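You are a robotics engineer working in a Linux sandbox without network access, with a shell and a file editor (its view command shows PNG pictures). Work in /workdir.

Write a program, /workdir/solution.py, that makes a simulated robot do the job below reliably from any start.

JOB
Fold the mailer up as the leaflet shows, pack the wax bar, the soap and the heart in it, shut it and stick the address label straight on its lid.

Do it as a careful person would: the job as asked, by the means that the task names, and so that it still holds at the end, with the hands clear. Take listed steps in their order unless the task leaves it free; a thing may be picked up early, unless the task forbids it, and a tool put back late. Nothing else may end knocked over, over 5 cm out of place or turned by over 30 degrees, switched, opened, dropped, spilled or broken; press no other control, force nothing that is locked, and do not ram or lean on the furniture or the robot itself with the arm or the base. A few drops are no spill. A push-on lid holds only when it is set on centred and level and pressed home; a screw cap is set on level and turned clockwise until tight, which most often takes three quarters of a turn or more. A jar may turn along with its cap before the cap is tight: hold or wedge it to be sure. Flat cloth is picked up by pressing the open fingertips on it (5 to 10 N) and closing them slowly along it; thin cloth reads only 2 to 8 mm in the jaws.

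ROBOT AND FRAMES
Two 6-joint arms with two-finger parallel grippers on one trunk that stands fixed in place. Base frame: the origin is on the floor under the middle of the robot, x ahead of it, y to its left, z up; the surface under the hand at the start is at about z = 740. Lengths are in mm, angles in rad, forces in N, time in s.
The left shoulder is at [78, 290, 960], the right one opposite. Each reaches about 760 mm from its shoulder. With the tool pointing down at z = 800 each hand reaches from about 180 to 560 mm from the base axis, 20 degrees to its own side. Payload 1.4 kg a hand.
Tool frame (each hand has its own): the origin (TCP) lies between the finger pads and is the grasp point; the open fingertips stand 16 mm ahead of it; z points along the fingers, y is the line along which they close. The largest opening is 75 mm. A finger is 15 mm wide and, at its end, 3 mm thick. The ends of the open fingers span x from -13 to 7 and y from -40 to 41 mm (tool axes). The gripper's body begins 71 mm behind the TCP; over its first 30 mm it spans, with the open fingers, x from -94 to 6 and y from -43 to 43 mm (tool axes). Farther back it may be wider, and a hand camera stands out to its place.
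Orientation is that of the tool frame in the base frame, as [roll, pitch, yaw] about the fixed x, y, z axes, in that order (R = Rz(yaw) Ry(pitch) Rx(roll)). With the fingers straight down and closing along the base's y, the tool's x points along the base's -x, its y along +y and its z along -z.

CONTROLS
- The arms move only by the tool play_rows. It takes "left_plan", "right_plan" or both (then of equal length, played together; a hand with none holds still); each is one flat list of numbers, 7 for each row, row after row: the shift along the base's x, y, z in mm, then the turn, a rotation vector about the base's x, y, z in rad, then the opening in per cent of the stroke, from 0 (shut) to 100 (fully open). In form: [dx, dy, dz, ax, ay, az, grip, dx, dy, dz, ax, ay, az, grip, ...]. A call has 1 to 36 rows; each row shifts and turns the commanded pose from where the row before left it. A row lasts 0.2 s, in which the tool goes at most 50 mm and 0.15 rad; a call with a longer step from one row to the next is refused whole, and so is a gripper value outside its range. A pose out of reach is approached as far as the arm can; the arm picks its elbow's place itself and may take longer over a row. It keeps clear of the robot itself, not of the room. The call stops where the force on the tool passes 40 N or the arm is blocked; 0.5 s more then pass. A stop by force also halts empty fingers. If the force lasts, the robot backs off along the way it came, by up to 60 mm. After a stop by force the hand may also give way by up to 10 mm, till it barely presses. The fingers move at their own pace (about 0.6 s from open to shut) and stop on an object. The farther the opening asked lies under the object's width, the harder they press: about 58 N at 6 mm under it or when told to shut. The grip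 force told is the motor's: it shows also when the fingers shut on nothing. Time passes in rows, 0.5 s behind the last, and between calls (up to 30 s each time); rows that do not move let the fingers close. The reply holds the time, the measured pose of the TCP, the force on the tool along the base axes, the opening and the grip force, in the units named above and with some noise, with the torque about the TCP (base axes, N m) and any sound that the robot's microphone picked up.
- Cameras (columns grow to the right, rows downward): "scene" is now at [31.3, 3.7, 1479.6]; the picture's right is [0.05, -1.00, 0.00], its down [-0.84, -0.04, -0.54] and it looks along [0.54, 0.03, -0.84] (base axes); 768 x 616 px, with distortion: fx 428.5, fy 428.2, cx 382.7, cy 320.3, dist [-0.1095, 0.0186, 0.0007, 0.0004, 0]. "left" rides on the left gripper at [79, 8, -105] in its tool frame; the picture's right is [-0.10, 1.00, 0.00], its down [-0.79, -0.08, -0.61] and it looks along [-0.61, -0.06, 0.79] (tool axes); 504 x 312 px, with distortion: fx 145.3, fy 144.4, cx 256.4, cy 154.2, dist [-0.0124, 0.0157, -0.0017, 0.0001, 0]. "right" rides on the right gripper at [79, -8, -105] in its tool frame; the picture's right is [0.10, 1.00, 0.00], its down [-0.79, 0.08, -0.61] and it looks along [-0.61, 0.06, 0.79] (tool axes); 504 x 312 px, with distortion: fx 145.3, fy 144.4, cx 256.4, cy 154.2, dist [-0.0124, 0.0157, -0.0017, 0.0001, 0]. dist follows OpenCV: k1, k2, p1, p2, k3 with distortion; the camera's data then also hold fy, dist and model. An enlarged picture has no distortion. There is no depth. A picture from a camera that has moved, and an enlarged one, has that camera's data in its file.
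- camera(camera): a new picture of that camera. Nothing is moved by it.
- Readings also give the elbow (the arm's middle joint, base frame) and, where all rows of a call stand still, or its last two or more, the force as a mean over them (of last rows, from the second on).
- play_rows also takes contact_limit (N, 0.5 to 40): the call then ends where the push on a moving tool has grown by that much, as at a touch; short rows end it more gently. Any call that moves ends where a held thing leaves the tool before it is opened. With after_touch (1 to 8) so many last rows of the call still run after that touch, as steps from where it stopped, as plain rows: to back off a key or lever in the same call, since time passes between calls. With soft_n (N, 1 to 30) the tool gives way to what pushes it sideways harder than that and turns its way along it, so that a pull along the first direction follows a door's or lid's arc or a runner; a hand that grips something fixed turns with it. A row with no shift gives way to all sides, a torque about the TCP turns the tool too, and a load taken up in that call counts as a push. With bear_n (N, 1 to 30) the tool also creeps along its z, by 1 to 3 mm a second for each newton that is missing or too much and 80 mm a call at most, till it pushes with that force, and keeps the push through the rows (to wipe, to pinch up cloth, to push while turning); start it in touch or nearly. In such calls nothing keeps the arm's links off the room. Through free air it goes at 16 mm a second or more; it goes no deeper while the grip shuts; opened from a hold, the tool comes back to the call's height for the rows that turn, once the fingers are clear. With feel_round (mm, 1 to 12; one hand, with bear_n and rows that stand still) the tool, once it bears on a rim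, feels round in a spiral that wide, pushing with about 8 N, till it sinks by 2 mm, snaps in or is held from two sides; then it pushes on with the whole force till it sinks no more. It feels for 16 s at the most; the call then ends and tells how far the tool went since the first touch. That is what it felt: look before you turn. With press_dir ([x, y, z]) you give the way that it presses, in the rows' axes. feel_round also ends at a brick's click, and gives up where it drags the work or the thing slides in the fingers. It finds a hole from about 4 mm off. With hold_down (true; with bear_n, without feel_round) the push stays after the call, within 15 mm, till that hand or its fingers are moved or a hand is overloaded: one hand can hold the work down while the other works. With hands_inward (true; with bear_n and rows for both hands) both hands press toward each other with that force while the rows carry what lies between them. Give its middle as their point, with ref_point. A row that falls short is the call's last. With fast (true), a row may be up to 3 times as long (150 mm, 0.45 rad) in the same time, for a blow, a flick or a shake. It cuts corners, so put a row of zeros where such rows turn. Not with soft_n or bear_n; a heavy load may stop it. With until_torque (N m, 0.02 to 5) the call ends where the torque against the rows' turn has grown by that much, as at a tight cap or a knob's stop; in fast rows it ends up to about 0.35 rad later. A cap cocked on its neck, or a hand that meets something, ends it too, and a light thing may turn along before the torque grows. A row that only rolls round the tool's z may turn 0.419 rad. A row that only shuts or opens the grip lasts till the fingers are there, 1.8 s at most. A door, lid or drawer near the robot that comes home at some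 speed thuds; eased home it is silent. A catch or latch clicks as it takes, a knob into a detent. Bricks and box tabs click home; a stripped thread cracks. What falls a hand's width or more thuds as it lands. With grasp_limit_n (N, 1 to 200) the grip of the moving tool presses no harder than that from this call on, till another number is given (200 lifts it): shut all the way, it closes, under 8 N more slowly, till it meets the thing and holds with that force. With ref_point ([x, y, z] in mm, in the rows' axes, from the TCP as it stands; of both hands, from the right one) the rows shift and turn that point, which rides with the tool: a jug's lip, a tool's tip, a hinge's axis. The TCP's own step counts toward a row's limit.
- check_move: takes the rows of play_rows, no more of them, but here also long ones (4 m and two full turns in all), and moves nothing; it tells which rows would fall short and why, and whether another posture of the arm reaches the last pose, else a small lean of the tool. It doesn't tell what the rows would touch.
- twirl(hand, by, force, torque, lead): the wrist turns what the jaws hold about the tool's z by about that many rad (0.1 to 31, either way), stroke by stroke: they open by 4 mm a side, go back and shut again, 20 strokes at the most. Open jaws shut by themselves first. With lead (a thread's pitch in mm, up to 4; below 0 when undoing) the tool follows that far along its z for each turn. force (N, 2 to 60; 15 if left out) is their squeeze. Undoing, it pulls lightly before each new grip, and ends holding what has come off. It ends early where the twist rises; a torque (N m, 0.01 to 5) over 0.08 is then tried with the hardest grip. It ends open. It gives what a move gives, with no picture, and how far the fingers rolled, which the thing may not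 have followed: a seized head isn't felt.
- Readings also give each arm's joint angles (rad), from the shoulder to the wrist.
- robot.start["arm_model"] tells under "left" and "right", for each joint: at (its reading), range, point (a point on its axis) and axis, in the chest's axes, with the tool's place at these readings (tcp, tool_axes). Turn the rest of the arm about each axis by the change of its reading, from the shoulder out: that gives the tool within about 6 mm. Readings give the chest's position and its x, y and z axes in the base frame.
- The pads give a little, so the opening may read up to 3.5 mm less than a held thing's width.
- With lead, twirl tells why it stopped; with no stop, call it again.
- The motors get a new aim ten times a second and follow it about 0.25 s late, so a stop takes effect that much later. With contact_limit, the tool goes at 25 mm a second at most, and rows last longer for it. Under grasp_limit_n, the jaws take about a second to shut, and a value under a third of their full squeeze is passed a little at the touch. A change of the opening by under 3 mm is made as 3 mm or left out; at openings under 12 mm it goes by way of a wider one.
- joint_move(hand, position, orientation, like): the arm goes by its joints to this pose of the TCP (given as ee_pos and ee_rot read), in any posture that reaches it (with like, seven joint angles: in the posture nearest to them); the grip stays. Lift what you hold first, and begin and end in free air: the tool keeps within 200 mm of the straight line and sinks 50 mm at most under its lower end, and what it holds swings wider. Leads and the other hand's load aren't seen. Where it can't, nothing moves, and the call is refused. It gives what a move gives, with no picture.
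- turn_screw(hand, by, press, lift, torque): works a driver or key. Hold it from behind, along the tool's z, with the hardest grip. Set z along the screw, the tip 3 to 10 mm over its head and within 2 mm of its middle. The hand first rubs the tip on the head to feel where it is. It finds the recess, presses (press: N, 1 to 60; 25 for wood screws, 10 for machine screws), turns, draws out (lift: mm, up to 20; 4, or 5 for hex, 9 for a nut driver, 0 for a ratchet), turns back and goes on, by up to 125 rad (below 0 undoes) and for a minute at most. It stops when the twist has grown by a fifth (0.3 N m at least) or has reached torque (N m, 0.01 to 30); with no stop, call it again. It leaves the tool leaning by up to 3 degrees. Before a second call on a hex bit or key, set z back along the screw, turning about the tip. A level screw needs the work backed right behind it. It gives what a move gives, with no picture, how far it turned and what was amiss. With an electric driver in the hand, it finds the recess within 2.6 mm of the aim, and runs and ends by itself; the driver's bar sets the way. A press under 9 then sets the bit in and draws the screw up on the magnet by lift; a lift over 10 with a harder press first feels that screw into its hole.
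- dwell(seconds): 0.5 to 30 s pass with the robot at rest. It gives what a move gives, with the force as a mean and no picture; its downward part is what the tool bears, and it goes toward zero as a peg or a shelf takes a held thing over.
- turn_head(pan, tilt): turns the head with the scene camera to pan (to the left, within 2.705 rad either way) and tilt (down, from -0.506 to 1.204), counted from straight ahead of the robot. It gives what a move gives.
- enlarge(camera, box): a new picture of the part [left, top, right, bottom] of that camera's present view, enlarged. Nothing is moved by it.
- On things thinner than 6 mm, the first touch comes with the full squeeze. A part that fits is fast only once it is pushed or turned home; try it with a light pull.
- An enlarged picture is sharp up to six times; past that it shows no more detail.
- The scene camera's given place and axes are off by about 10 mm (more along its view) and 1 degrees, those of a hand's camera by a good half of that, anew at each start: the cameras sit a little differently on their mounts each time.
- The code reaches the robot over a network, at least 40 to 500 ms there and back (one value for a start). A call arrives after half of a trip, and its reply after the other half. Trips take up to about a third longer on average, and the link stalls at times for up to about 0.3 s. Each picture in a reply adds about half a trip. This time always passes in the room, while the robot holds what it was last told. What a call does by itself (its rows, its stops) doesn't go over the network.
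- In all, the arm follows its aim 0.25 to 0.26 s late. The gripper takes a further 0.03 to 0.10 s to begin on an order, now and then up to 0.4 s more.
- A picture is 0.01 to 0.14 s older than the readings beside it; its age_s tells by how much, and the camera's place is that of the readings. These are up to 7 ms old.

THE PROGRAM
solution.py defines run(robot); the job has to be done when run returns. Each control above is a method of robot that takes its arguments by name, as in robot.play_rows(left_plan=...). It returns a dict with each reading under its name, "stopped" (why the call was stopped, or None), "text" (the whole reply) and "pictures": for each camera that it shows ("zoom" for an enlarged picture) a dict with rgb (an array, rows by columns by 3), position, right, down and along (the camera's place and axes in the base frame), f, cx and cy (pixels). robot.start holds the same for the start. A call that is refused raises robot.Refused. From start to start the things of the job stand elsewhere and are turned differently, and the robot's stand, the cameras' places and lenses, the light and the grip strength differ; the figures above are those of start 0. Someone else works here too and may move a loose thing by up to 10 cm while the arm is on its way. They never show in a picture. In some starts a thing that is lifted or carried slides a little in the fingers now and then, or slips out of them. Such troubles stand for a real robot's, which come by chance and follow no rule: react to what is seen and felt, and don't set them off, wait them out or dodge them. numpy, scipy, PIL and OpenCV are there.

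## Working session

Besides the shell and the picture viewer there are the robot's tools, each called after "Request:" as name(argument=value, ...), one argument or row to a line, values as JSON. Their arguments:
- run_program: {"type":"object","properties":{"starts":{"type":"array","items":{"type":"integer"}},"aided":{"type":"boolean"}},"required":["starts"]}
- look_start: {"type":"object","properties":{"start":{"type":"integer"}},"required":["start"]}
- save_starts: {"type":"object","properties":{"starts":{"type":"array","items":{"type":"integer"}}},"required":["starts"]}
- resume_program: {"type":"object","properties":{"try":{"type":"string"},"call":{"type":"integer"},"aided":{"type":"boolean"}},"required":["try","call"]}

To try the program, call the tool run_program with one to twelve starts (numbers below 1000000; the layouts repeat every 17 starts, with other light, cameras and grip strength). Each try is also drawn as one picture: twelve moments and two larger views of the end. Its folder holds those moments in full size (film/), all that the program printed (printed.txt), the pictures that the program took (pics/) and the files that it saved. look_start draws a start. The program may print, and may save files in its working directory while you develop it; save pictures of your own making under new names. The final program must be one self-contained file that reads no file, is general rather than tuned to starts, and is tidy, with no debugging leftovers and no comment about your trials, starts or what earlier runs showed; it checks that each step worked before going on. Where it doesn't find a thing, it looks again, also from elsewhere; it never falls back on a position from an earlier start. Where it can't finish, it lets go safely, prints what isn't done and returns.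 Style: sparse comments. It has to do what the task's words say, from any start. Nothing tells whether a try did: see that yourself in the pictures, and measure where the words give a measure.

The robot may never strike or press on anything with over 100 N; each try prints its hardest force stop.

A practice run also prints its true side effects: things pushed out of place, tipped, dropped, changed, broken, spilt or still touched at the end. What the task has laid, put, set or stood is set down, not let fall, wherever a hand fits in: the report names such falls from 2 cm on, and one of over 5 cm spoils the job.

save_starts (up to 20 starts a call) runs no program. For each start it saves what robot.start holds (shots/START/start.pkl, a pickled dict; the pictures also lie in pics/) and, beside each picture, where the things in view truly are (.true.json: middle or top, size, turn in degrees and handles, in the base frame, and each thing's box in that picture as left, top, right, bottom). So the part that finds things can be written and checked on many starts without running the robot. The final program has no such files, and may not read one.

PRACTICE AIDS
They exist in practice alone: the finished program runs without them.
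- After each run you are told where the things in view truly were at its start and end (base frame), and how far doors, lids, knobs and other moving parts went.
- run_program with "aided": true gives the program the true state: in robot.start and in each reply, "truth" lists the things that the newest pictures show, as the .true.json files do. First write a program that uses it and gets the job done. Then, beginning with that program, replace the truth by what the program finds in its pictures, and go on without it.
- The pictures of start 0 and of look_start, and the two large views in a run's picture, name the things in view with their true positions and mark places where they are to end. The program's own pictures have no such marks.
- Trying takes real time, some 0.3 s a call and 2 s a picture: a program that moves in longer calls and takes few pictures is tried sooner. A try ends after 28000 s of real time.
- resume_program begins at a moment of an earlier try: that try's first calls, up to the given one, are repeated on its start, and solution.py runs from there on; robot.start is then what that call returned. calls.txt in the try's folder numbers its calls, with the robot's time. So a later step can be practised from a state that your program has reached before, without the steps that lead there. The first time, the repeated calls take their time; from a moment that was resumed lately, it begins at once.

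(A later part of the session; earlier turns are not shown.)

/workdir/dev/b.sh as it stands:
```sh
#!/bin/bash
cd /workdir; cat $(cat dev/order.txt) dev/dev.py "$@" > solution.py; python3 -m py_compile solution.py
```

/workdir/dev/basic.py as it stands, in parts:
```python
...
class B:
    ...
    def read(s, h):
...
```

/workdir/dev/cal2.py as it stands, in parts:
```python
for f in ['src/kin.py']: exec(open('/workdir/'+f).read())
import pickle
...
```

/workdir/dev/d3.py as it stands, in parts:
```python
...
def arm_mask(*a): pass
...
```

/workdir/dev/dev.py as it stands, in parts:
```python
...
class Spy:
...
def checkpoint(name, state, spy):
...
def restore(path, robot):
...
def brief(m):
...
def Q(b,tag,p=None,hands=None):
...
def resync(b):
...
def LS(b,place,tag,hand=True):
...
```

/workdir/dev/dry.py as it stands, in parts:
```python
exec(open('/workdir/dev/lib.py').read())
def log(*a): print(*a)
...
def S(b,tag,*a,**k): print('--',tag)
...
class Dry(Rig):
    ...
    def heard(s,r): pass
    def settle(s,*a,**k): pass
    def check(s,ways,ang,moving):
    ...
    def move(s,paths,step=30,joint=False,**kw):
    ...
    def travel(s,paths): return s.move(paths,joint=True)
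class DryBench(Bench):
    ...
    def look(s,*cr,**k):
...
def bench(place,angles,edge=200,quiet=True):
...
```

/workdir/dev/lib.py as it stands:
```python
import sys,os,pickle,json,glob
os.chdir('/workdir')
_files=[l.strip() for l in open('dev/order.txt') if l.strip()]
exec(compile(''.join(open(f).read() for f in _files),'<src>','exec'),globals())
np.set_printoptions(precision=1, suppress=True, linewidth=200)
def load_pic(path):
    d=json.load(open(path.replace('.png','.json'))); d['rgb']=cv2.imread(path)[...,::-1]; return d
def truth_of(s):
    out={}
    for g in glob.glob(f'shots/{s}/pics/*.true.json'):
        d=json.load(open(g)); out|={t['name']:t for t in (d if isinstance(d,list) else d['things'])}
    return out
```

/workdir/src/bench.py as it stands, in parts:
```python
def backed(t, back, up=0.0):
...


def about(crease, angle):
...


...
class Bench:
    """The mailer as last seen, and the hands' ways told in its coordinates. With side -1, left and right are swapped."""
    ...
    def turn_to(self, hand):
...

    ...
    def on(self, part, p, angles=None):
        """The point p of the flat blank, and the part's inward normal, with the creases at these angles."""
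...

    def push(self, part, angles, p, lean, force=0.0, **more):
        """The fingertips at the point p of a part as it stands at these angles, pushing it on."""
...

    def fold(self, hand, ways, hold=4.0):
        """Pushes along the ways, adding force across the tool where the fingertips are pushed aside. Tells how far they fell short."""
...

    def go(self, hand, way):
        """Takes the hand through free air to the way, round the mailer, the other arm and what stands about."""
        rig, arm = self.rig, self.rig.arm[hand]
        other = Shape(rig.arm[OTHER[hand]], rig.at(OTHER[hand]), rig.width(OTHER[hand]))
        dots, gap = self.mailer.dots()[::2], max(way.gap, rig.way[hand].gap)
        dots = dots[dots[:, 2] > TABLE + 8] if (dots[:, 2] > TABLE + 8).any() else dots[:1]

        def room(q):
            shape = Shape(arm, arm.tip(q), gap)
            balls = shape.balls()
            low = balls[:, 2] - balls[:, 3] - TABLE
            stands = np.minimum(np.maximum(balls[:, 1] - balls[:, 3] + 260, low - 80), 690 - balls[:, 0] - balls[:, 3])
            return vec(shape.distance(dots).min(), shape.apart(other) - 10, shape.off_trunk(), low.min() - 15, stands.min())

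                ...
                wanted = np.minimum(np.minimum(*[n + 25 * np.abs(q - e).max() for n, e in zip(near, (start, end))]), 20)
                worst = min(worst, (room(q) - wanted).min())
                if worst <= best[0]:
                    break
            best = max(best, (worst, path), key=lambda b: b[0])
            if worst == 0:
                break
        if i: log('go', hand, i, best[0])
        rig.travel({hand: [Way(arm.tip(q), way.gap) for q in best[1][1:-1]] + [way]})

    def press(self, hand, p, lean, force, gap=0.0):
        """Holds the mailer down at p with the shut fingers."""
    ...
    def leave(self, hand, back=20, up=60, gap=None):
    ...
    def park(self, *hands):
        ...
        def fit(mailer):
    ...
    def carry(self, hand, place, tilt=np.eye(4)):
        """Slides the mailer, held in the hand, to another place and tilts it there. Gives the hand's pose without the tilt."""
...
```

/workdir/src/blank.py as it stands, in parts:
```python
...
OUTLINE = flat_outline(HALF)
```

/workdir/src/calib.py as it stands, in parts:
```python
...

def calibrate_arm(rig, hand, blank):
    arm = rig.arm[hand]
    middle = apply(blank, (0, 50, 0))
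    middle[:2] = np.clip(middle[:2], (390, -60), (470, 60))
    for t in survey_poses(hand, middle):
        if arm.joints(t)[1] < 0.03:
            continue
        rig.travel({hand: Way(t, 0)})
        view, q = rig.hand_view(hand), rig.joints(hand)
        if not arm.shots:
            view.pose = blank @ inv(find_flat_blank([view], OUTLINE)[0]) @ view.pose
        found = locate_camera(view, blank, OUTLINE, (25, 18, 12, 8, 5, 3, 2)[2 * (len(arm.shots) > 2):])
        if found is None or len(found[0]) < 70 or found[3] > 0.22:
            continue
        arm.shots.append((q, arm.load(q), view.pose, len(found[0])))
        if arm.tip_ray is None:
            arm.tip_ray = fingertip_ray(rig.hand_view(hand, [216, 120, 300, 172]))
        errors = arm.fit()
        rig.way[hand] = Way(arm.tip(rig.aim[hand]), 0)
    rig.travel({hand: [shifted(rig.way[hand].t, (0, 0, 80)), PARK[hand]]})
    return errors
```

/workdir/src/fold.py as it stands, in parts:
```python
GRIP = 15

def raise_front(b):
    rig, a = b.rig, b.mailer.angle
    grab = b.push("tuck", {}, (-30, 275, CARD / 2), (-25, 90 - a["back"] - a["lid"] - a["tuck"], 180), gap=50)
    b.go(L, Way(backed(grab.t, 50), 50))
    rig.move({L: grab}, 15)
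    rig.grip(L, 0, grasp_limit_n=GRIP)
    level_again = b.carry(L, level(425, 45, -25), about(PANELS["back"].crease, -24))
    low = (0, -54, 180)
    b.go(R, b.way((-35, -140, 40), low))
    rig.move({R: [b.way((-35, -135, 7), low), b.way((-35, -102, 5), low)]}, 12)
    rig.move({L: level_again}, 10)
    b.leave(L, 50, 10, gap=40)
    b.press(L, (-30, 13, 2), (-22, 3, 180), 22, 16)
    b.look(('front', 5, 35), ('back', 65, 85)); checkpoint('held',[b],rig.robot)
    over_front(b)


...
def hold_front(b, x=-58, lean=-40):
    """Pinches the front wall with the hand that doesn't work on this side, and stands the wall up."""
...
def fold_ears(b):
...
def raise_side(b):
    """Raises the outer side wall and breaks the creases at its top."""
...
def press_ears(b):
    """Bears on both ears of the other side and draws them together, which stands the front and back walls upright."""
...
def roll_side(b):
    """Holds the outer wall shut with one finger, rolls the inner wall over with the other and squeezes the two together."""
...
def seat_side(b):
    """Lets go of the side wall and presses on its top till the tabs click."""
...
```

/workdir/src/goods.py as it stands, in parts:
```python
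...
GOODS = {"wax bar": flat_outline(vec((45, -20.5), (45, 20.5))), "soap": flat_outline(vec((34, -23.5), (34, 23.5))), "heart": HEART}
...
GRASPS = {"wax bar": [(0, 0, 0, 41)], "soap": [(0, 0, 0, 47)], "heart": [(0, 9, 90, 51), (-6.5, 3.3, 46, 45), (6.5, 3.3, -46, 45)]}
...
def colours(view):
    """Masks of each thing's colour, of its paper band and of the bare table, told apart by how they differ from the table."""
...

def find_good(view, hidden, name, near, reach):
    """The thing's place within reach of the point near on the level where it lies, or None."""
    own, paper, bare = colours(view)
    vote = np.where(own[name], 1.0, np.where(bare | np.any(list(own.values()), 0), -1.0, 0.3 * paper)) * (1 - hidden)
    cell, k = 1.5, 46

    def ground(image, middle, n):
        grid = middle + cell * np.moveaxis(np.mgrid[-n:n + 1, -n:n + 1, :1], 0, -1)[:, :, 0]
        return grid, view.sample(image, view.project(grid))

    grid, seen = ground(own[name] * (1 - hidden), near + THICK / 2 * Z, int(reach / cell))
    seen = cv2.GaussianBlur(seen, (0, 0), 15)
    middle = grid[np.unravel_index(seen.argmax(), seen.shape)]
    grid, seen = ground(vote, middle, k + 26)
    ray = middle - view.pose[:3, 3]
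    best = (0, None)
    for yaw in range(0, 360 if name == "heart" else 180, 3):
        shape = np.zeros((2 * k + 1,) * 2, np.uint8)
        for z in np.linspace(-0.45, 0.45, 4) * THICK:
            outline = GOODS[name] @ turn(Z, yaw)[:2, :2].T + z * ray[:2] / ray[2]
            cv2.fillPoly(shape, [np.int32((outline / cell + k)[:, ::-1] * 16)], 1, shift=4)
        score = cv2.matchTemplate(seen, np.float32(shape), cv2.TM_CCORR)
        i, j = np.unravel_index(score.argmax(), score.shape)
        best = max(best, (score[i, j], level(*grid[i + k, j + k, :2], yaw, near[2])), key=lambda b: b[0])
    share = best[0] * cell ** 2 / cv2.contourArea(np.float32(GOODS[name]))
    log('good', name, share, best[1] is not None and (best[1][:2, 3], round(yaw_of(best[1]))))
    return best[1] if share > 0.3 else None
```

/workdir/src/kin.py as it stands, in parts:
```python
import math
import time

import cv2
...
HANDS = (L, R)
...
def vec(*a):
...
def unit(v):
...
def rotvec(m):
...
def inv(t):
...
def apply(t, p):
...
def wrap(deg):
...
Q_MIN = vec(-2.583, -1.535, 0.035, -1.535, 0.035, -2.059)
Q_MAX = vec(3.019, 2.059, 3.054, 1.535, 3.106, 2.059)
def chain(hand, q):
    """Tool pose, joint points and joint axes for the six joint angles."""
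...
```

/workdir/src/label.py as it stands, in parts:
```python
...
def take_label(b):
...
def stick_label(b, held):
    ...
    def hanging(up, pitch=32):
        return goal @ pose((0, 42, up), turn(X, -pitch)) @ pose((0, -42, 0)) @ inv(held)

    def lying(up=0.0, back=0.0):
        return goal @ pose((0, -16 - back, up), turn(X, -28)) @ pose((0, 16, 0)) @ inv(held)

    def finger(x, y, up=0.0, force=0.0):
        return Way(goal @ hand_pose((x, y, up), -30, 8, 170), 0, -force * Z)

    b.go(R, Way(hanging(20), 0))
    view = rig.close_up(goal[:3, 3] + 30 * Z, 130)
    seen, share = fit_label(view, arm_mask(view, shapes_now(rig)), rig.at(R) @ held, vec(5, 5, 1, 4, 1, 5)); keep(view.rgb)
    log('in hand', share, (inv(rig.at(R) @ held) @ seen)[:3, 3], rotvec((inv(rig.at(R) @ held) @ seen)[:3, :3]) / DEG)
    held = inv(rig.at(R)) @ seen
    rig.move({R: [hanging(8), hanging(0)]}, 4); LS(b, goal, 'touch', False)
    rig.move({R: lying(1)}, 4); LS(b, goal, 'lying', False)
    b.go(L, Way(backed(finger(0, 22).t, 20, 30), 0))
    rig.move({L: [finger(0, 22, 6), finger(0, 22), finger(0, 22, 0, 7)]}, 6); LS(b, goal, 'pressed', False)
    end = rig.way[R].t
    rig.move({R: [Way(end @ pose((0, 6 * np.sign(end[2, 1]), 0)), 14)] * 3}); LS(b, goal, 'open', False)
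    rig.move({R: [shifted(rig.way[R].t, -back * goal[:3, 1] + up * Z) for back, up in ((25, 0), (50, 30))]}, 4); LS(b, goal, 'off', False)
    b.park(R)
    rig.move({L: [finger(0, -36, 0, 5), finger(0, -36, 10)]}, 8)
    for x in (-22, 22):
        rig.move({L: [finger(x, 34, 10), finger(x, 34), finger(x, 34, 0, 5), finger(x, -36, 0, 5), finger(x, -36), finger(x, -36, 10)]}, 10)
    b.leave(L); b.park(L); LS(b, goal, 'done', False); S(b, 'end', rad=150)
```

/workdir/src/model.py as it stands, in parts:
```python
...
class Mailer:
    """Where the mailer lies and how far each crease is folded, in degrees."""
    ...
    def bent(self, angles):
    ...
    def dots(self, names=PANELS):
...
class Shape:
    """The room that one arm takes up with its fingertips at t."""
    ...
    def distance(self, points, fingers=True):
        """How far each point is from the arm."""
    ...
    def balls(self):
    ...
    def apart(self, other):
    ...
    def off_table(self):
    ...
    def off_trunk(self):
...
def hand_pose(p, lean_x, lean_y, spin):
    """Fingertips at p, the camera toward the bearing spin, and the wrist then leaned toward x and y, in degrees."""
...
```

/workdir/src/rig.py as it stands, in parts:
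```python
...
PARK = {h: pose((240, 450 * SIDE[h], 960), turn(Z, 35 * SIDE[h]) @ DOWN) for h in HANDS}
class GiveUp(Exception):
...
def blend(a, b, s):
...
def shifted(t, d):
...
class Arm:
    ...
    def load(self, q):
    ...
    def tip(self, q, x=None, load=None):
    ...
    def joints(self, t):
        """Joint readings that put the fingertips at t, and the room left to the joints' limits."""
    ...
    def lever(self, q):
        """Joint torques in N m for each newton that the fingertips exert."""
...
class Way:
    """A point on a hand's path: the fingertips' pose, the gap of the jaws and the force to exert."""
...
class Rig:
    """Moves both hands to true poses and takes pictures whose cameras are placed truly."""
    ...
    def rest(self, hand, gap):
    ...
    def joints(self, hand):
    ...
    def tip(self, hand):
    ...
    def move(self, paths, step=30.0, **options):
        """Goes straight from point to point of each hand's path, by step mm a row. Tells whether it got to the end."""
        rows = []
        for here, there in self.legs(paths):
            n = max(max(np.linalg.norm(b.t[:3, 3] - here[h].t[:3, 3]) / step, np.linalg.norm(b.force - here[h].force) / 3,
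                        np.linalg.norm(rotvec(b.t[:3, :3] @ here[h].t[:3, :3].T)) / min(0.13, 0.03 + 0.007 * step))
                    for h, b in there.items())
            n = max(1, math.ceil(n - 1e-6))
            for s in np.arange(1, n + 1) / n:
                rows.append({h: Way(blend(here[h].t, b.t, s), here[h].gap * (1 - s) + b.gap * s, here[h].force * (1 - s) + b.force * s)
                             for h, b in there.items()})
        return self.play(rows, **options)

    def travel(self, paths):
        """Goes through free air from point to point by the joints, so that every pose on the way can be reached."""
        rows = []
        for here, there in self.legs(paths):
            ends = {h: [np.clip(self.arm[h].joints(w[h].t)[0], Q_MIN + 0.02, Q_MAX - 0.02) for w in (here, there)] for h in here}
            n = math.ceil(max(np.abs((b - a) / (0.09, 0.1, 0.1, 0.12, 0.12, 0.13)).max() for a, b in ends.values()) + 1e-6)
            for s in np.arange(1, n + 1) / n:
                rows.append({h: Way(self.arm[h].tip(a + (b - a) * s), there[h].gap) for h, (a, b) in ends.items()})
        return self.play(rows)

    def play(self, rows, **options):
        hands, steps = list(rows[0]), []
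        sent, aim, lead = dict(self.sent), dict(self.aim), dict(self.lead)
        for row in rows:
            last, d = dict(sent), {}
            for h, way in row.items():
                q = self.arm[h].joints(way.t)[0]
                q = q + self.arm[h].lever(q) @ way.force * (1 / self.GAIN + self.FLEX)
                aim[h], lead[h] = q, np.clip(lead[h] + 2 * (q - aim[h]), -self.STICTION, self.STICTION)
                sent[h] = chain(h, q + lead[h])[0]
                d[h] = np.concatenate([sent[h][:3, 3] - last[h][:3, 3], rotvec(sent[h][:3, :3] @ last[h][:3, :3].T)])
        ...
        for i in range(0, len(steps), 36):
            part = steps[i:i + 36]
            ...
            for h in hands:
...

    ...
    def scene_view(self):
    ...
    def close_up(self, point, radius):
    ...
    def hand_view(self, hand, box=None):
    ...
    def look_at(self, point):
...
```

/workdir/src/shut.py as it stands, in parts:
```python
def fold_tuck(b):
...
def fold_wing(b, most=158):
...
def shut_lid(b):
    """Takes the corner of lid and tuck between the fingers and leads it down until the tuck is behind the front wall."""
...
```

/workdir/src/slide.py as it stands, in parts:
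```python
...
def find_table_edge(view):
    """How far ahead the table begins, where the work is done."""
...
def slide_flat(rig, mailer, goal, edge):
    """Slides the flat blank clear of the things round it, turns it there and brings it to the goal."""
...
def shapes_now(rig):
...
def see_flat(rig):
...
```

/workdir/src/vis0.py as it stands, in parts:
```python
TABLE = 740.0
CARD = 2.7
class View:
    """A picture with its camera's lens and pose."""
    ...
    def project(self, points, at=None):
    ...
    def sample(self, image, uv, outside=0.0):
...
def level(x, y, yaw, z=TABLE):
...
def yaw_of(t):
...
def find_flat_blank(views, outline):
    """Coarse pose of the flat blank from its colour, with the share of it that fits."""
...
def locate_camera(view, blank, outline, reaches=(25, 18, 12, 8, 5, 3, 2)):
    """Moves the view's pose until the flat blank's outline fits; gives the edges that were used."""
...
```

```bash
cd /workdir && python3 - <<'E'
s=open('src/rig.py').read()
old=s[s.index("    def play(self, rows, **options):"):s.index("    def settle(")]
new='''    def play(self, rows, holding=False, **options):
        """Plays the rows. Card that yields in the jaws is told as a loss too: that ends the rows only when holding."""
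        hands, steps = list(rows[0]), []
        sent, aim, lead = dict(self.sent), dict(self.aim), dict(self.lead)
        for number, row in enumerate(rows):
            last, d = dict(sent), {}
            for h, way in row.items():
                q = self.arm[h].joints(way.t)[0]
                q = q + self.arm[h].lever(q) @ way.force * (1 / self.GAIN + self.FLEX)
                q = np.clip(q, Q_MIN + 0.015, Q_MAX - 0.015)
                aim[h], lead[h] = q, np.clip(lead[h] + 2 * (q - aim[h]), -self.STICTION, self.STICTION)
                sent[h] = chain(h, q + lead[h])[0]
                d[h] = np.concatenate([sent[h][:3, 3] - last[h][:3, 3], rotvec(sent[h][:3, :3] @ last[h][:3, :3].T)])
            n = math.ceil(max(max(np.linalg.norm(v[:3]) / 49, np.linalg.norm(v[3:]) / 0.147, 1e-3) for v in d.values()))
            steps += [(number, {h: (d[h] / n, row[h], blend(last[h], sent[h], (k + 1) / n), aim[h], lead[h]) for h in hands}) for k in range(n)]
        for i in range(0, len(steps), 36):
            numbers, part = zip(*steps[i:i + 36])
            plans = {h + "_plan": [float(v) for s in part for v in (*s[h][0], np.clip(s[h][1].gap / 0.75, 0, 100))] for h in hands}
            self.heard(self.robot.play_rows(**plans, **options))
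            for h in hands:
                _, self.way[h], self.sent[h], self.aim[h], self.lead[h] = part[-1][h]
            stopped = self.reply["stopped"] or ""
            if stopped or "out of reach" in self.reply["text"]:
                for h in hands:
                    self.rest(h, self.way[h].gap)
                at = re.search(r"in row (\\d+)", stopped)
                if holding or not at or "left the tool" not in stopped:
                    return False
                return self.play(rows[numbers[min(int(at[1]), len(numbers)) - 1] + 1:] or rows[-1:], len(rows) == 1, **options)
        return True

'''
s=s.replace(old,new)
s=s.replace("    def travel(self, paths):","    def travel(self, paths, **options):").replace("        return self.play(rows)\n","        return self.play(rows, **options)\n")
open('src/rig.py','w').write(s)
s=open('src/kin.py').read().replace("import math\nimport time\n","import itertools\nimport math\nimport re\n")
open('src/kin.py','w').write(s)
s=open('dev/lib.py').read().replace("import sys,os","import time,sys,os"); open('dev/lib.py','w').write(s)

s=open('src/goods.py').read()
s=s.replace("def find_good(view, hidden, name, near, reach):","def find_good(view, hidden, name, near, reach, edge):")
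s=s.replace("seen = cv2.GaussianBlur(seen, (0, 0), 15)","seen = cv2.GaussianBlur(np.float32(seen * (grid[..., 0] > edge)), (0, 0), 15)").replace("share > 0.3","share > 0.42")
s+='''

def see_goods(b, names):
    """Finds the things on the table, where need be with the left hand's camera."""
    rig, middle = b.rig, vec(b.edge + 250, 290, TABLE)
    view = rig.close_up(middle, 380)
    hidden = arm_mask(view, shapes_now(rig)); keep(view.rgb)
    found = {n: find_good(view, hidden, n, middle, 310, b.edge - 30) for n in names}
    for x, y, spin in ((400, 300, 180), (380, 120, 200), (300, 420, 160), (420, -60, 160)):
        missing = [n for n in names if found[n] is None]
        if missing:
            b.go(L, Way(hand_pose((x, y, TABLE + 230), -10, 0, spin), 75))
            view = rig.hand_view(L)
            hidden = arm_mask(view, shapes_now(rig))
            found |= {n: find_good(view, hidden, n, vec(x + 60, y, TABLE), 260, b.edge - 30) for n in missing}
    for n in names:
        if found[n] is None:
            raise GiveUp(f"the {n} is not to be seen")
    return found


def grasp_pose(grip, lean, tilt=0):
    """The hand at a level frame whose y runs from jaw to jaw, leaning toward its camera."""
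    return grip @ hand_pose((-lean / 11, 0, 6 + abs(tilt) / 3), lean, tilt, 0)


def leeway(b, t):
    shapes = [Shape(b.rig.arm[L], shifted(t, up * Z), 70) for up in (0, 50)]
    return min(min(100 * s.room - 12, s.off_trunk() - 12, s.off_table() - 5) for s in shapes)


def grasps(b, name, place, others, leans):
    """The ways in which the left hand can take the thing, the best first: its grip in the thing's frame, width, lean and tilt."""
    ways = []
    for (x, y, bearing, width), flip, lean, tilt in itertools.product(GRASPS[name], (0, 180), leans, (0, -8, 8)):
        grip = level(x, y, bearing + flip, 0)
        room = leeway(b, grasp_pose(place @ grip, lean, tilt))
        jaws = apply(place @ grip, [(0, s * (width / 2 + 12), 0) for s in (1, -1)])
        free = min([np.linalg.norm(apply(p, np.column_stack([GOODS[n], 0 * GOODS[n][:, 0]]))[:, None] - jaws, axis=-1).min() for n, p in others.items()] + [20])
        if room > 0:
            ways.append((min(room, 12) + free - abs(tilt) - abs(lean - 15) / 5, (grip, width, lean, tilt)))
    return [way for _, way in sorted(ways, key=lambda w: -w[0])]


def pick(b, name, place, grip, width, lean, tilt):
    """Takes the thing and lifts it a little. Tells whether it is in the jaws."""
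    rig, gap = b.rig, min(width + 24, 72)
    b.go(L, Way(backed(grasp_pose(place @ grip, lean, tilt), 25, 35), gap))
    view = rig.hand_view(L, [130, 50, 380, 205]); keep(view.rgb)
    seen = find_good(view, arm_mask(view, shapes_now(rig)[:1]), name, place[:3, 3], 50, b.edge - 30)
    if seen is None:
        return False
    if name != "heart" and seen[:3, 0] @ place[:3, 0] < 0:
        seen = seen @ level(0, 0, 180, 0)
    if np.linalg.norm(seen[:3, 3] - place[:3, 3]) > 25 or abs(wrap(yaw_of(seen) - yaw_of(place))) > 20:
        return False
    low = grasp_pose(seen @ grip, lean, tilt)
    rig.move({L: [shifted(low, 25 * Z), low]}, 10)
    rig.settle(L, low[:3, 3], 1.5, tries=2)
    rig.grip(L, 0, grasp_limit_n=GRIP)
    if abs(rig.width(L) - width) < 7 and rig.move({L: shifted(low, 30 * Z)}, 10, holding=True) and abs(rig.width(L) - width) < 7:
        return True
    log('pick failed', rig.width(L))
    b.leave(L, 15, 50, gap)
    return False


def set_down(b, t, width):
    rig = b.rig
    rig.move({L: [shifted(t, 6 * Z), shifted(t, -0.5 * Z)]}, 6)
    rig.move({L: [Way(gap=width + 8)] * 3})


def in_the_way(p):
    return p[1] < 325 or p[1] < 440 and 250 < p[0] < 520


def park_good(b, name, found):
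    """Puts the thing down where the folding leaves it alone and the hand can take it again for packing."""
    rig, place, others = b.rig, found[name], {n: p for n, p in found.items() if n != name}
    spots = [vec(x, y, TABLE) for x, y in ((560, 450), (565, 350), (470, 462), (370, 462), (270, 455), (620, 400), (232, 350))]
    spots = [p for p in spots if p[0] > b.edge + 45 and all(np.linalg.norm(p - o[:3, 3]) > 88 for o in others.values())]
    for way, spot, swing in itertools.product(grasps(b, name, place, others, (-25, -10, 5, 15, 25, 35)), spots, (0, -40, 40, -80, 80)):
        goal = level(*spot[:2], math.degrees(math.atan2(300 - spot[1], 60 - spot[0])) + swing)
        there = grasp_pose(goal, *way[2:])
        if min(leeway(b, there), leeway(b, grasp_pose(goal, PACK_LEAN))) > 4:
            break
    else:
        raise GiveUp(f"the {name} is out of reach")
    log('park', name, way[1:], spot, swing)
    if pick(b, name, place, *way):
        if rig.travel({L: [shifted(rig.way[L].t, 12 * Z), shifted(there, 42 * Z)]}, holding=True):
            set_down(b, there, way[1])
        b.leave(L, 15, 50, way[1] + 16)
    b.park(L)


def clear_goods(b):
    for _ in range(8):
        found = see_goods(b, GOODS)
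        left = [n for n, p in found.items() if in_the_way(p[:3, 3])]
        if not left:
            return
        park_good(b, max(left, key=lambda n: found[n][1, 3]), found)
    raise GiveUp("the goods can't be moved out of the way")


PACK_LEAN = 33


def packed(b):
    """The things whose colour shows on the mailer's floor, with their places in it."""
    view = b.rig.close_up(apply(b.mailer.place, (0, 0, 20)), 330); keep(view.rgb)
    own, grid = colours(view)[0], np.mgrid[-86:87:2, -56:57:2, 14:15].reshape(3, -1).T
    uv = view.project(apply(b.mailer.place, grid))
    seen = {n: grid[view.sample(own[n], uv) > 0.5] for n in GOODS}
    log('packed', {n: (len(p), p.mean(0)[:2] if len(p) else 0) for n, p in seen.items()})
    return {n: p.mean(0) for n, p in seen.items() if len(p) > 70}


def pack_good(b, name, x, found):
    rig, others = b.rig, {n: p for n, p in found.items() if n != name}
    ways = [way for way in grasps(b, name, found[name], others, (PACK_LEAN,)) if way[3] == 0]
    if not ways:
        return park_good(b, name, found)

    def inside(x, up=0.0, back=0.0):
        return backed(grasp_pose(b.mailer.place @ level(x, 5, -90, CARD + up), PACK_LEAN), back)

    width = ways[0][1]
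    if pick(b, name, found[name], *ways[0]):
        above = inside(x, 45, 60)
        if rig.travel({L: [shifted(rig.way[L].t, 75 * Z), shifted(above, -40 * b.mailer.place[:3, 1]), above]}, holding=True):
            rig.move({L: [inside(x, 45, 15), inside(x, 25)]}, 12, holding=True)
            set_down(b, inside(x), width); S(b, name, rad=150)
            rig.move({L: inside(x, 24)}, 10)
            if name == "soap":
                rig.move({L: [Way(inside(-2, 24), 0)] * 4 + [inside(-2)] + [Way(gap=g) for g in range(8, 67, 8)] + [Way(gap=66)] * 2}, 10)
                rig.move({L: [Way(gap=56), inside(-2, 24)]}, 10); S(b, 'spread', rad=150)
            rig.move({L: [inside(0, 45, 15), inside(0, 45, 70)]}, 20)
    b.park(L)


def pack(b):
    """Sets the wax bar and the soap down side by side, parts them with the jaws and sets the heart between them."""
    for _ in range(10):
        b.look()
        inside = packed(b)
        left = [n for n in GOODS if n not in inside]
        if not left:
            return
        pack_good(b, left[0], {"wax bar": -35, "soap": 33, "heart": -2}[left[0]], see_goods(b, left))
    raise GiveUp("the goods don't stay in the mailer")
'''
open('src/goods.py','w').write(s)
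E
sed -i 's#^src/label.py#src/goods.py\nsrc/label.py#' dev/order.txt
cat > dev/d4.py <<'E'
exec(open('/workdir/dev/dry.py').read())
def keep(*a): pass
Dry.travel=lambda s,p,**k: s.move(p,joint=True)
def pick(b,name,place,grip,width,lean,tilt):
    low=grasp_pose(place@grip,lean,tilt); b.go(L,Way(backed(low,25,35),70)); b.rig.move({L:[shifted(low,25*Z),low,Way(gap=width),shifted(low,30*Z)]}); return True
A={'back':89,'front':89,'tuck':40}|{h+' '+n:90 for h in HANDS for n in ('front ear','back ear','outer','top','inner','wing')}
if len(sys.argv)>1:
    b=bench(level(395,45,-60),A,quiet=False)
    for n,x in (('wax bar',-35),('soap',33)): pack_good(b,n,x,{n:level(560,450,17)})
else:
  for s in range(17):
    tr=truth_of(s); st=pickle.load(open(f'shots/{s}/start.pkl','rb'))
    b=bench(level(*json.load(open('dev/true_poses.json'))[s]),{},find_table_edge(View(st['pictures']['scene'])))
    found={n:level(*tr[n]['centre'][:2],tr[n]['yaw']) for n in GOODS}; out=[]
    def log(*a):
        if a[0]=='park': out.append(f'{a[1][:4]} {a[2][1:]} {a[3][:2]} {a[4]};'); found[a[1]]=level(*a[3][:2],0)
    t0=time.time()
    for n in sorted(found,key=lambda n:-found[n][1,3]):
        if in_the_way(found[n][:3,3]):
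            try: park_good(b,n,found)
            except GiveUp as e: out.append(str(e))
    print(s,*out,round(time.time()-t0,1))
E
python3 dev/d4.py; python3 dev/d4.py v | grep -E ':|apart|room|trunk|table'
```

```text
0 wax  (15, 0) [470. 462.] 0; soap (15, 0) [370. 462.] 0; 1.0
L[ -73 -292   64] q[ 11  63  51  32  80 -28] J L leaflet -20
L[ -87 -293   34] q[ 12  70  43  32  80 -27]  L leaflet -39
L[ -87 -293    9] q[ 12  72  44  28  80 -27]  L leaflet -44
L[ -87 -293    9] q[ 12  72  44  28  80 -27]  L leaflet -36
L[ -87 -293   39] q[ 12  70  42  33  80 -27]  L leaflet -33
L[ -87 -293   51] q[ 12  69  41  35  80 -27] J L leaflet -29
L[ 249 -435   51] q[-18  28 117  -1 100   1] J L leaflet -12
1 soap (15, 0) [560. 450.] 0; hear (35, 8) [470. 462.] 0; 1.2
2 wax  (15, 0) [560. 450.] 0; soap (35, 0) [565. 350.] 0; hear (15, 0) [470. 462.] 0; 1.8
3 soap (15, 0) [560. 450.] 0; hear (25, 0) [565. 350.] 0; wax  (15, 0) [470. 462.] 0; 1.7
4 soap (15, 0) [560. 450.] 0; hear (15, 0) [565. 350.] 0; 1.2
5 hear (15, 0) [560. 450.] 0; soap (15, 0) [565. 350.] 0; wax  (15, 0) [470. 462.] 0; 1.7
6 soap (15, 0) [560. 450.] 0; wax  (15, 0) [565. 350.] 0; hear (15, 0) [470. 462.] 0; 1.6
7 hear (15, 0) [560. 450.] 0; wax  (-25, 0) [470. 462.] -80; soap (15, 0) [565. 350.] 0; 1.8
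8 soap (15, 0) [560. 450.] 0; hear (15, 0) [565. 350.] 0; wax  (-25, 0) [470. 462.] -80; 1.8
9 wax  (15, 0) [470. 462.] 0; hear (15, 0) [370. 462.] 0; 1.1
10 wax  (15, 0) [560. 450.] 0; hear (15, 0) [565. 350.] 0; soap (15, 0) [470. 462.] 0; 1.7
11 soap (15, 0) [560. 450.] 0; hear (25, 0) [565. 350.] 0; wax  (15, 0) [470. 462.] 0; 1.6
L[-299   45    6] q[ -3  69  46  52  81 -34]  L leaflet -0
12 wax  (15, 0) [370. 462.] 0; hear (15, 0) [565. 350.] 0; 1.2
13 hear (15, 0) [560. 450.] 0; wax  (15, 0) [565. 350.] 0; soap (15, 0) [470. 462.] 0; 1.7
14 soap (15, 0) [560. 450.] 0; wax  (15, 0) [565. 350.] 0; hear (15, 0) [470. 462.] 0; 1.6
L[-57 366  61] q[ 10  60  55  36 112  34] J L leaflet -7
L[-51 379  31] q[  9  66  50  35 111  34]  L leaflet -26
L[-51 379   6] q[  9  68  52  31 111  34]  L leaflet -31
L[-51 379   6] q[  9  68  52  31 111  34]  L leaflet -24
L[-51 379  36] q[  9  66  50  35 111  34]  L leaflet -21
L[-51 379  48] q[  9  65  49  37 111  34] J L leaflet -18
15 wax  (15, 0) [470. 462.] 0; hear (35, 0) [370. 462.] 0; 1.2
16 soap (15, -8) [560. 450.] 0; wax  (15, 0) [565. 350.] 0; hear (15, 0) [470. 462.] 0; 1.8
L[-35 -65 104] q[ 54  23 107  47 123  83] J L:tuck -37, L:left wing -13, L:lid -11
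L[-35   0  66] q[ 44  28 109  33 122  71]  L:left wing -2
L[-35   8  34] q[ 43  32 111  26 122  70]  L:left wing -2, L:lid -2
L[-35   8  15] q[ 43  35 112  22 122  70]  L:lid -2, L:left wing -2
L[-35   8   8] q[ 43  36 112  21 122  70]  L:lid -2, L:left wing -2
L[-35   8   8] q[ 43  36 112  21 122  70]  L:left wing -6, L:lid -2, L:left inner -0, L:left top -0
L[-35   8   8] q[ 43  36 112  21 122  70]  L:left wing -6, L:lid -2, L:left inner -0, L:left top -0
L[-35   8   8] q[ 43  36 112  21 122  70]  L:left wing -6, L:lid -2, L:left inner -0, L:left top -0
L[-35   8  33] q[ 43  32 111  26 122  70]  L:left wing -6, L:lid -3
L[ 33 -65 104] q[ 55  37  85  55 123  84] J L:tuck -37, L:lid -20, L:left wing -7
L[33  0 66] q[ 47  40  88  43 122  74]  L:right wing -3
L[33  8 34] q[ 46  44  90  37 122  73]  L:right wing -3, L:lid -2
L[33  8 15] q[ 46  46  90  34 122  73]  L:right wing -3, L:lid -2
L[33  8  8] q[ 46  47  91  33 122  73]  L:right wing -3, L:lid -2
L[33  8  8] q[ 46  47  91  33 122  73]  L:right wing -7, L:lid -2, L:right inner -1, L:right top -1
L[33  8  8] q[ 46  47  91  33 122  73]  L:right wing -7, L:lid -2, L:right inner -1, L:right top -1
L[33  8  8] q[ 46  47  91  33 122  73]  L:right wing -7, L:lid -2, L:right inner -1, L:right top -1
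L[33  8 33] q[ 46  44  90  37 122  73]  L:right wing -7, L:lid -3
L[-2  8 33] q[ 44  38 101  31 122  72]  L:lid -2
L[-2  8 33] q[ 44  38 101  31 122  72]  L:lid -2
L[-2  8 33] q[ 44  38 101  31 122  72]  L:lid -2
L[-2  8 33] q[ 44  38 101  31 122  72]  L:lid -2
L[-2  8  9] q[ 44  41 102  27 122  72]  L:lid -3
L[-2  8  9] q[ 44  41 102  27 122  72]  L:lid -2
L[-2  8  9] q[ 44  41 102  27 122  72]  L:lid -2
L[-2  8  9] q[ 44  41 102  27 122  72]  L:lid -2
L[-2  8  9] q[ 44  41 102  27 122  72]  L:lid -2
L[-2  8  9] q[ 44  41 102  27 122  72]  L:lid -2
L[-2  8  9] q[ 44  41 102  27 122  72]  L:lid -2
L[-2  8  9] q[ 44  41 102  27 122  72]  L:lid -2
L[-2  8  9] q[ 44  41 102  27 122  72]  L:lid -2
L[-2  8  9] q[ 44  41 102  27 122  72]  L:lid -2
L[-2  8  9] q[ 44  41 102  27 122  72]  L:lid -2
L[-2  8  9] q[ 44  41 102  27 122  72]  L:lid -2
L[-2  8 33] q[ 44  38 101  31 122  72]  L:lid -3
```

```bash
cd /workdir && python3 - <<'E'
s=open('src/bench.py').read()
s=s.replace('''    def go(self, hand, way):
        """Takes the hand through free air to the way, round the mailer, the other arm and what stands about."""''','''    def go(self, hand, way, load=0):
        """Takes the hand, with a load of that radius, through free air to the way, round the mailer, the other arm and what stands about."""''')
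s=s.replace("690 - balls[:, 0] - balls[:, 3])","self.edge + 500 - balls[:, 0] - balls[:, 3])")
s=s.replace("            return vec(shape.distance(dots).min(), shape.apart(other) - 10,","            near = min(shape.distance(dots).min(), np.linalg.norm(dots - shape.t[:3, 3], axis=1).min() - load)\n            return vec(near, shape.apart(other) - 10,")
s=s.replace("        rig.travel({hand: [Way(arm.tip(q), way.gap) for q in best[1][1:-1]] + [way]})","        return rig.travel({hand: [Way(arm.tip(q), way.gap) for q in best[1][1:-1]] + [way]}, holding=load > 0)")
s=s.replace("dots, gap = self.mailer.dots()[::2], max(way.gap, rig.way[hand].gap)","dots, gap = self.mailer.dots()[::2], max(way.gap, rig.way[hand].gap, rig.width(hand))")
open('src/bench.py','w').write(s)

s=open('src/goods.py').read()
s=s.replace('''        above = inside(x, 45, 60)
        if rig.travel({L: [shifted(rig.way[L].t, 75 * Z), shifted(above, -40 * b.mailer.place[:3, 1]), above]}, holding=True):
            rig.move({L: [inside(x, 45, 15), inside(x, 25)]}, 12, holding=True)
''','''        if b.go(L, Way(inside(x / 2, 35, 95), 0), 50) and rig.move({L: [inside(x, 35, 20), inside(x, 22)]}, 15, holding=True):
''')
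s=s.replace("grasp_pose(b.mailer.place @ level(x, 5, -90, CARD + up), PACK_LEAN), back)","grasp_pose(b.mailer.place @ level(x, 4, -90, CARD + up), PACK_LEAN, -x / 6), back)")
s=s.replace("PACK_LEAN = 33","PACK_LEAN = 36").replace("Way(gap=width + 8)","Way(gap=width + 7)")
s=s.replace("[inside(0, 45, 15), inside(0, 45, 70)]","[inside(0, 35, 20), inside(0, 35, 95)]")
open('src/goods.py','w').write(s)

s=open('src/fold.py').read()
s=s.replace('''def raise_front(b):''','''def raise_back(b):
    """Rolls a finger under the end of the tuck, lifts the lid on it and pushes the back wall over."""
    rig = b.rig

    def roll(p, lean, force=(0, 0, 0), lean_x=0):
        return b.way(p, (lean_x, lean, 180), force, off=(0, -2, 0))

    def lifted(angle, lean, y=293, push=3, lean_x=0):
        p = b.on("tuck", (-30, y, 0), {"back": angle, "lid": angle, "tuck": angle / 4})[0]
        inward = unit(vec(-30, 59, 0) - p)
        return roll(p, lean, push * inward + 0.1 * angle * np.cross(inward, X), lean_x)

    def at(angle, force=0.0):
        return b.push("back", {"back": angle}, (-30, 104, -1.5), (0, max(135 - angle, 5), 180), force)

    b.press(R, (-25, -25, 2), (-1, -48, 179), 15)
    if b.mailer.angle["back"] < 25:
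        b.go(L, roll((-30, 303, 45), -20))
        rig.move({L: [roll((-30, 302, 15), -20), roll((-30, 301, 0), -20), roll((-30, 301, 0), -20, (0, 0, -2))]}, 8)
        rig.move({L: [roll((-30, 294, 0), lean, force) for lean, force in ((-20, (0, -1, -2)), (-20, (0, -4, -2)), (-20, (0, -3, -0.5)), (-5, (0, -3, -0.5)))]
                     + [lifted(0.5, 5), lifted(1.5, 20), lifted(2.5, 56), lifted(4, 62, 275, 1)]}, 4)
        rig.move({L: [lifted(8, 62, 275, 0, -20), b.way((-30, 255, 80), (-33, 65, 183))]}, 8); Q(b, 'under', (0, 90, 10), [L])
        if b.look(("back", 0, 40), ("lid", 0, 30), ("tuck", 0, 20))["back"] < 6:
            b.leave(L)
            return b.leave(R)
        rig.move({L: [b.way((-30, y, z), lean) for y, z, lean in ((226, 91, (-32, 72, 185)), (181, 87, (-28, 72, 185)), (135, 87, (-24, 71, 180)),
                                                                  (102, 80, (-15, 57, 180)), (73, 68, (-10, 45, 180)))]}, 10)
    else:
        b.go(L, Way(backed(at(b.mailer.angle["back"] - 20).t, 50), 0))
    rig.move({R: Way(force=-20 * Z)})
    rig.move({L: [at(a, 2) for a in (85, 100, 112, 125)] + [at(138, 12)]}, 12)
    rig.heard(rig.robot.dwell(seconds=4)); Q(b, 'over', (0, 50, 40), [L])
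    rig.move({L: [at(a) for a in (130, 115, 100, 85)] + [b.way((-30, 120, 50), (-10, 55, 180)), b.way((-30, 200, 120), (-10, 45, 180))]}, 14)
    b.mailer = b.mailer.bent({"back": 78, "lid": 0, "tuck": 0})
    b.leave(R)


def raise_front(b):''')
open('src/fold.py','w').write(s)

s=open('src/label.py').read()
s=s.replace("    b.go(R, Way(hanging(20), 0))\n","    b.go(R, Way(hanging(50), 0), 85)\n    rig.move({R: hanging(20)}, 10)\n")
old=s[s.index("    b.park(R)\n    rig.move({L: [finger(0, -36"):]
s=s.replace(old,'''    b.park(R)
    rig.move({L: [finger(0, 22), finger(0, 22, 8)]}, 8)
    for x, y in ((0, -10), (0, -34), (-22, -34), (-22, 0), (-22, 34), (0, 34), (22, 34), (22, 0), (22, -34)):
        rig.move({L: [finger(x, y, 8), finger(x, y), finger(x, y, 0, 6), finger(x, y), finger(x, y, 8)]}, 12)
    b.leave(L); b.park(L); S(b, 'end', rad=150)
''')
s=s.replace("; LS(b, goal, 'touch', False)","").replace("; LS(b, goal, 'pressed', False)","").replace("; LS(b, goal, 'open', False)","")
open('src/label.py','w').write(s)

s=open('src/calib.py').read()
s=s.replace("def calibrate_arm(rig, hand, blank):","def calibrate_arm(rig, hand, blank):\n    \"\"\"Fits the arm's true kinematics to what its camera sees of the flat blank. Tells whether they fit.\"\"\"")
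s=s.replace("    arm = rig.arm[hand]\n    middle","    arm, errors = rig.arm[hand], None\n    arm.shots = []\n    middle")
s=s.replace("    return errors\n","    log('calibrated', hand, errors, arm.tip_ray is not None)\n    return len(arm.shots) > 3 and np.median(errors) < 5\n")
open('src/calib.py','w').write(s)
E
cat > src/main.py <<'E'


def survey(rig):
    """Finds the table and the blank, and fits the cameras and the arms to it."""
    rig.travel({h: Way(PARK[h], 0) for h in HANDS})
    edge = find_table_edge(rig.look_at(vec(450, 0, TABLE)))
    for _ in range(3):
        blank = find_flat_blank([rig.scene_view()], OUTLINE)[0]
        view = rig.close_up(apply(blank, (0, 60, 0)), 340)
        if locate_camera(view, blank, OUTLINE, (30, 20, 12, 8, 5, 3, 3)) is None:
            continue
        rig.scene_fix = inv(view.given) @ view.pose
        if all(calibrate_arm(rig, h, blank) for h in HANDS) and lies_at(see_flat(rig), blank, 3):
            break
    else:
        raise GiveUp("the flat mailer is not to be made out")
    shift = -np.append(np.mean([arm.x[6:8] for arm in rig.arm.values()], 0), 0)
    for hand, arm in rig.arm.items():
        arm.x[6:9] += shift
        rig.way[hand] = Way(shifted(rig.way[hand].t, shift), 0)
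    rig.scene.pose = shifted(rig.scene.pose, shift)
    rig.scene_fix = inv(rig.scene.given) @ rig.scene.pose
    log('survey', edge, shift, brief(Mailer(blank)))
    return Bench(rig, Mailer(shifted(blank, shift)), edge + shift[0])


def lies_at(mailer, place, within):
    return np.linalg.norm(mailer.place[:3, 3] - place[:3, 3]) < within and abs(wrap(yaw_of(mailer.place) - yaw_of(place))) < within / 2


def back_wall(b):
    for _ in range(6):
        if b.mailer.angle["back"] < 10:
            b.mailer = slide_flat(b.rig, see_flat(b.rig), level(max(390, b.edge + 140), -10, 0), b.edge)
        raise_back(b)
        b.park()
        if b.look(("back", 0, 100), ("lid", -10, 20), ("tuck", -10, 20))["back"] > 68:
            return
    raise GiveUp("the back wall doesn't stay up")


def front_wall(b):
    for _ in range(3):
        raise_front(b)
        if b.mailer.angle["front"] > 68:
            return
    raise GiveUp("the front wall doesn't stay up")


def hold_at(b, place, x, press=8):
    hold_front(b, x)
    move_to(b, place, press)


def move_to(b, place, press=8):
    b.carry(b.holder, place)
    b.rig.move({b.holder: Way(force=-press * Z)})


def release(b):
    b.leave(b.holder, 30, 40, gap=36)
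    b.park(b.holder)


def ears(b):
    for hand in (R, L):
        b.turn_to(hand)
        hold_at(b, level(400, 45, -90), -58)
        b.look(("front", 70, 100), ("back", 55, 95))
        fold_ears(b)
        if hand == L:
            b.carry(R, level(400, 0, -90))
        release(b)
        b.look(("front", 70, 100), ("back", 55, 95))


def left_wall(b):
    b.turn_to(L)
    hold_front(b, -20)
    b.look(("front", 70, 100))
    raise_side(b)
    release(b)
    b.park(L)
    b.look(("outer", 20, 90), ("top+inner", 0, 70), ("front", 70, 100), ("back", 55, 95))
    press_ears(b)
    roll_side(b)
    seat_side(b)
    b.leave(R)
    b.park()
    b.look(("front", 70, 100), ("back", 55, 100))


def right_wall(b):
    b.turn_to(R)
    hold_at(b, level(400, 150, -90), -20)
    b.look()
    raise_side(b)
    b.park(R)
    move_to(b, level(400, 60, -90), 10)
    b.look(("outer", 20, 90), ("top+inner", 0, 70))
    roll_side(b)
    release(b)
    seat_side(b)
    b.park(R)
    b.look(("front", 70, 100), ("back", 55, 100))


def lid_flaps(b):
    b.turn_to(R)
    hold_at(b, level(435, 95, -90), -45, 10)
    b.look(("lid", -10, 10))
    fold_tuck(b)
    b.park(R)
    move_to(b, level(390, 50, -90), 10)
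    b.look(("lid", -10, 30))
    fold_wing(b)
    b.park(R)
    b.look(("lid", -20, 30), ("wing", 40, 120))
    release(b)
    b.turn_to(L)
    hold_at(b, level(380, -45, -90), -45, 10)
    b.look(("lid", -20, 30))
    fold_wing(b)
    b.park(L)
    b.carry(R, level(395, 45, -60))
    release(b)
    b.look(("lid", -20, 30), ("wing", 40, 120), ("right wing", 40, 120))


def shut(b):
    b.turn_to(L)
    b.mailer.angle["tuck"] = 40
    shut_lid(b)
    b.park()
    b.look()


def label(b):
    stick_label(b, take_label(b))


STEPS = (("moving the goods aside", clear_goods), ("the back wall", back_wall), ("the front wall", front_wall), ("the ears", ears),
         ("the left wall", left_wall), ("the right wall", right_wall), ("the lid's flaps", lid_flaps), ("packing", pack),
         ("shutting the lid", shut), ("the label", label))
E
echo src/main.py >> dev/order.txt
cat >> dev/dev.py <<'E'
def drive(robot, cp=None, first=None, last=None, prep=None):
    names=[f.__name__ for _,f in STEPS]
    if cp: 
        (b,),robot=restore(cp,robot); resync(b)
        if prep: prep(b)
    else:
        robot=Spy(robot); b=survey(Rig(robot)); checkpoint('survey',[b],robot)
    try:
        for _,f in STEPS[names.index(first) if first else 0:names.index(last)+1 if last else None]:
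            log('====',f.__name__); f(b); checkpoint(f.__name__,[b],robot)
    except Exception as e:
        log('FAILED',traceback.format_exc()[-700:])
    log(b.rig.sounds)
E
python3 dev/d4.py v | grep -E ':|apart|room|trunk|table' | head -20; echo 'def run(robot): drive(robot)' > dev/full.py; dev/b.sh dev/full.py
```

```text
(no output)
```

```bash
cd /workdir && python3 dev/d4.py v | tail -3; cat > dev/m.sh <<'E'
#!/bin/bash
# compact logs of the last n runs (or given dirs); optional grep pattern in $G
cd /workdir; if [[ $1 =~ ^[0-9]{1,2}$ ]]; then ds=$(ls -d runs/* | tail -$1); else ds=$(ls -d runs/$1*); fi
for d in $ds; do echo "## $d"; sed -E "s/ [LR]?(front|back|frontE|backE|outer|top|inner)=(89|90)(\.[0-9])?\b//g; s/'//g; s/np.float64//g; s/array//g; s/  +/ /g" $d/log.txt | grep -E "${G:-.}" | cut -c1-${W:-170}; done
E
chmod +x dev/m.sh
```

```text
L[-147  -77  171] q[ 60  17 105  79 130  76] J 
L[-285   67  243] q[  5  -1 102  74 110  20] J 
L[-428   68  220] q[-39   1 104  75  90  -4] J 
```

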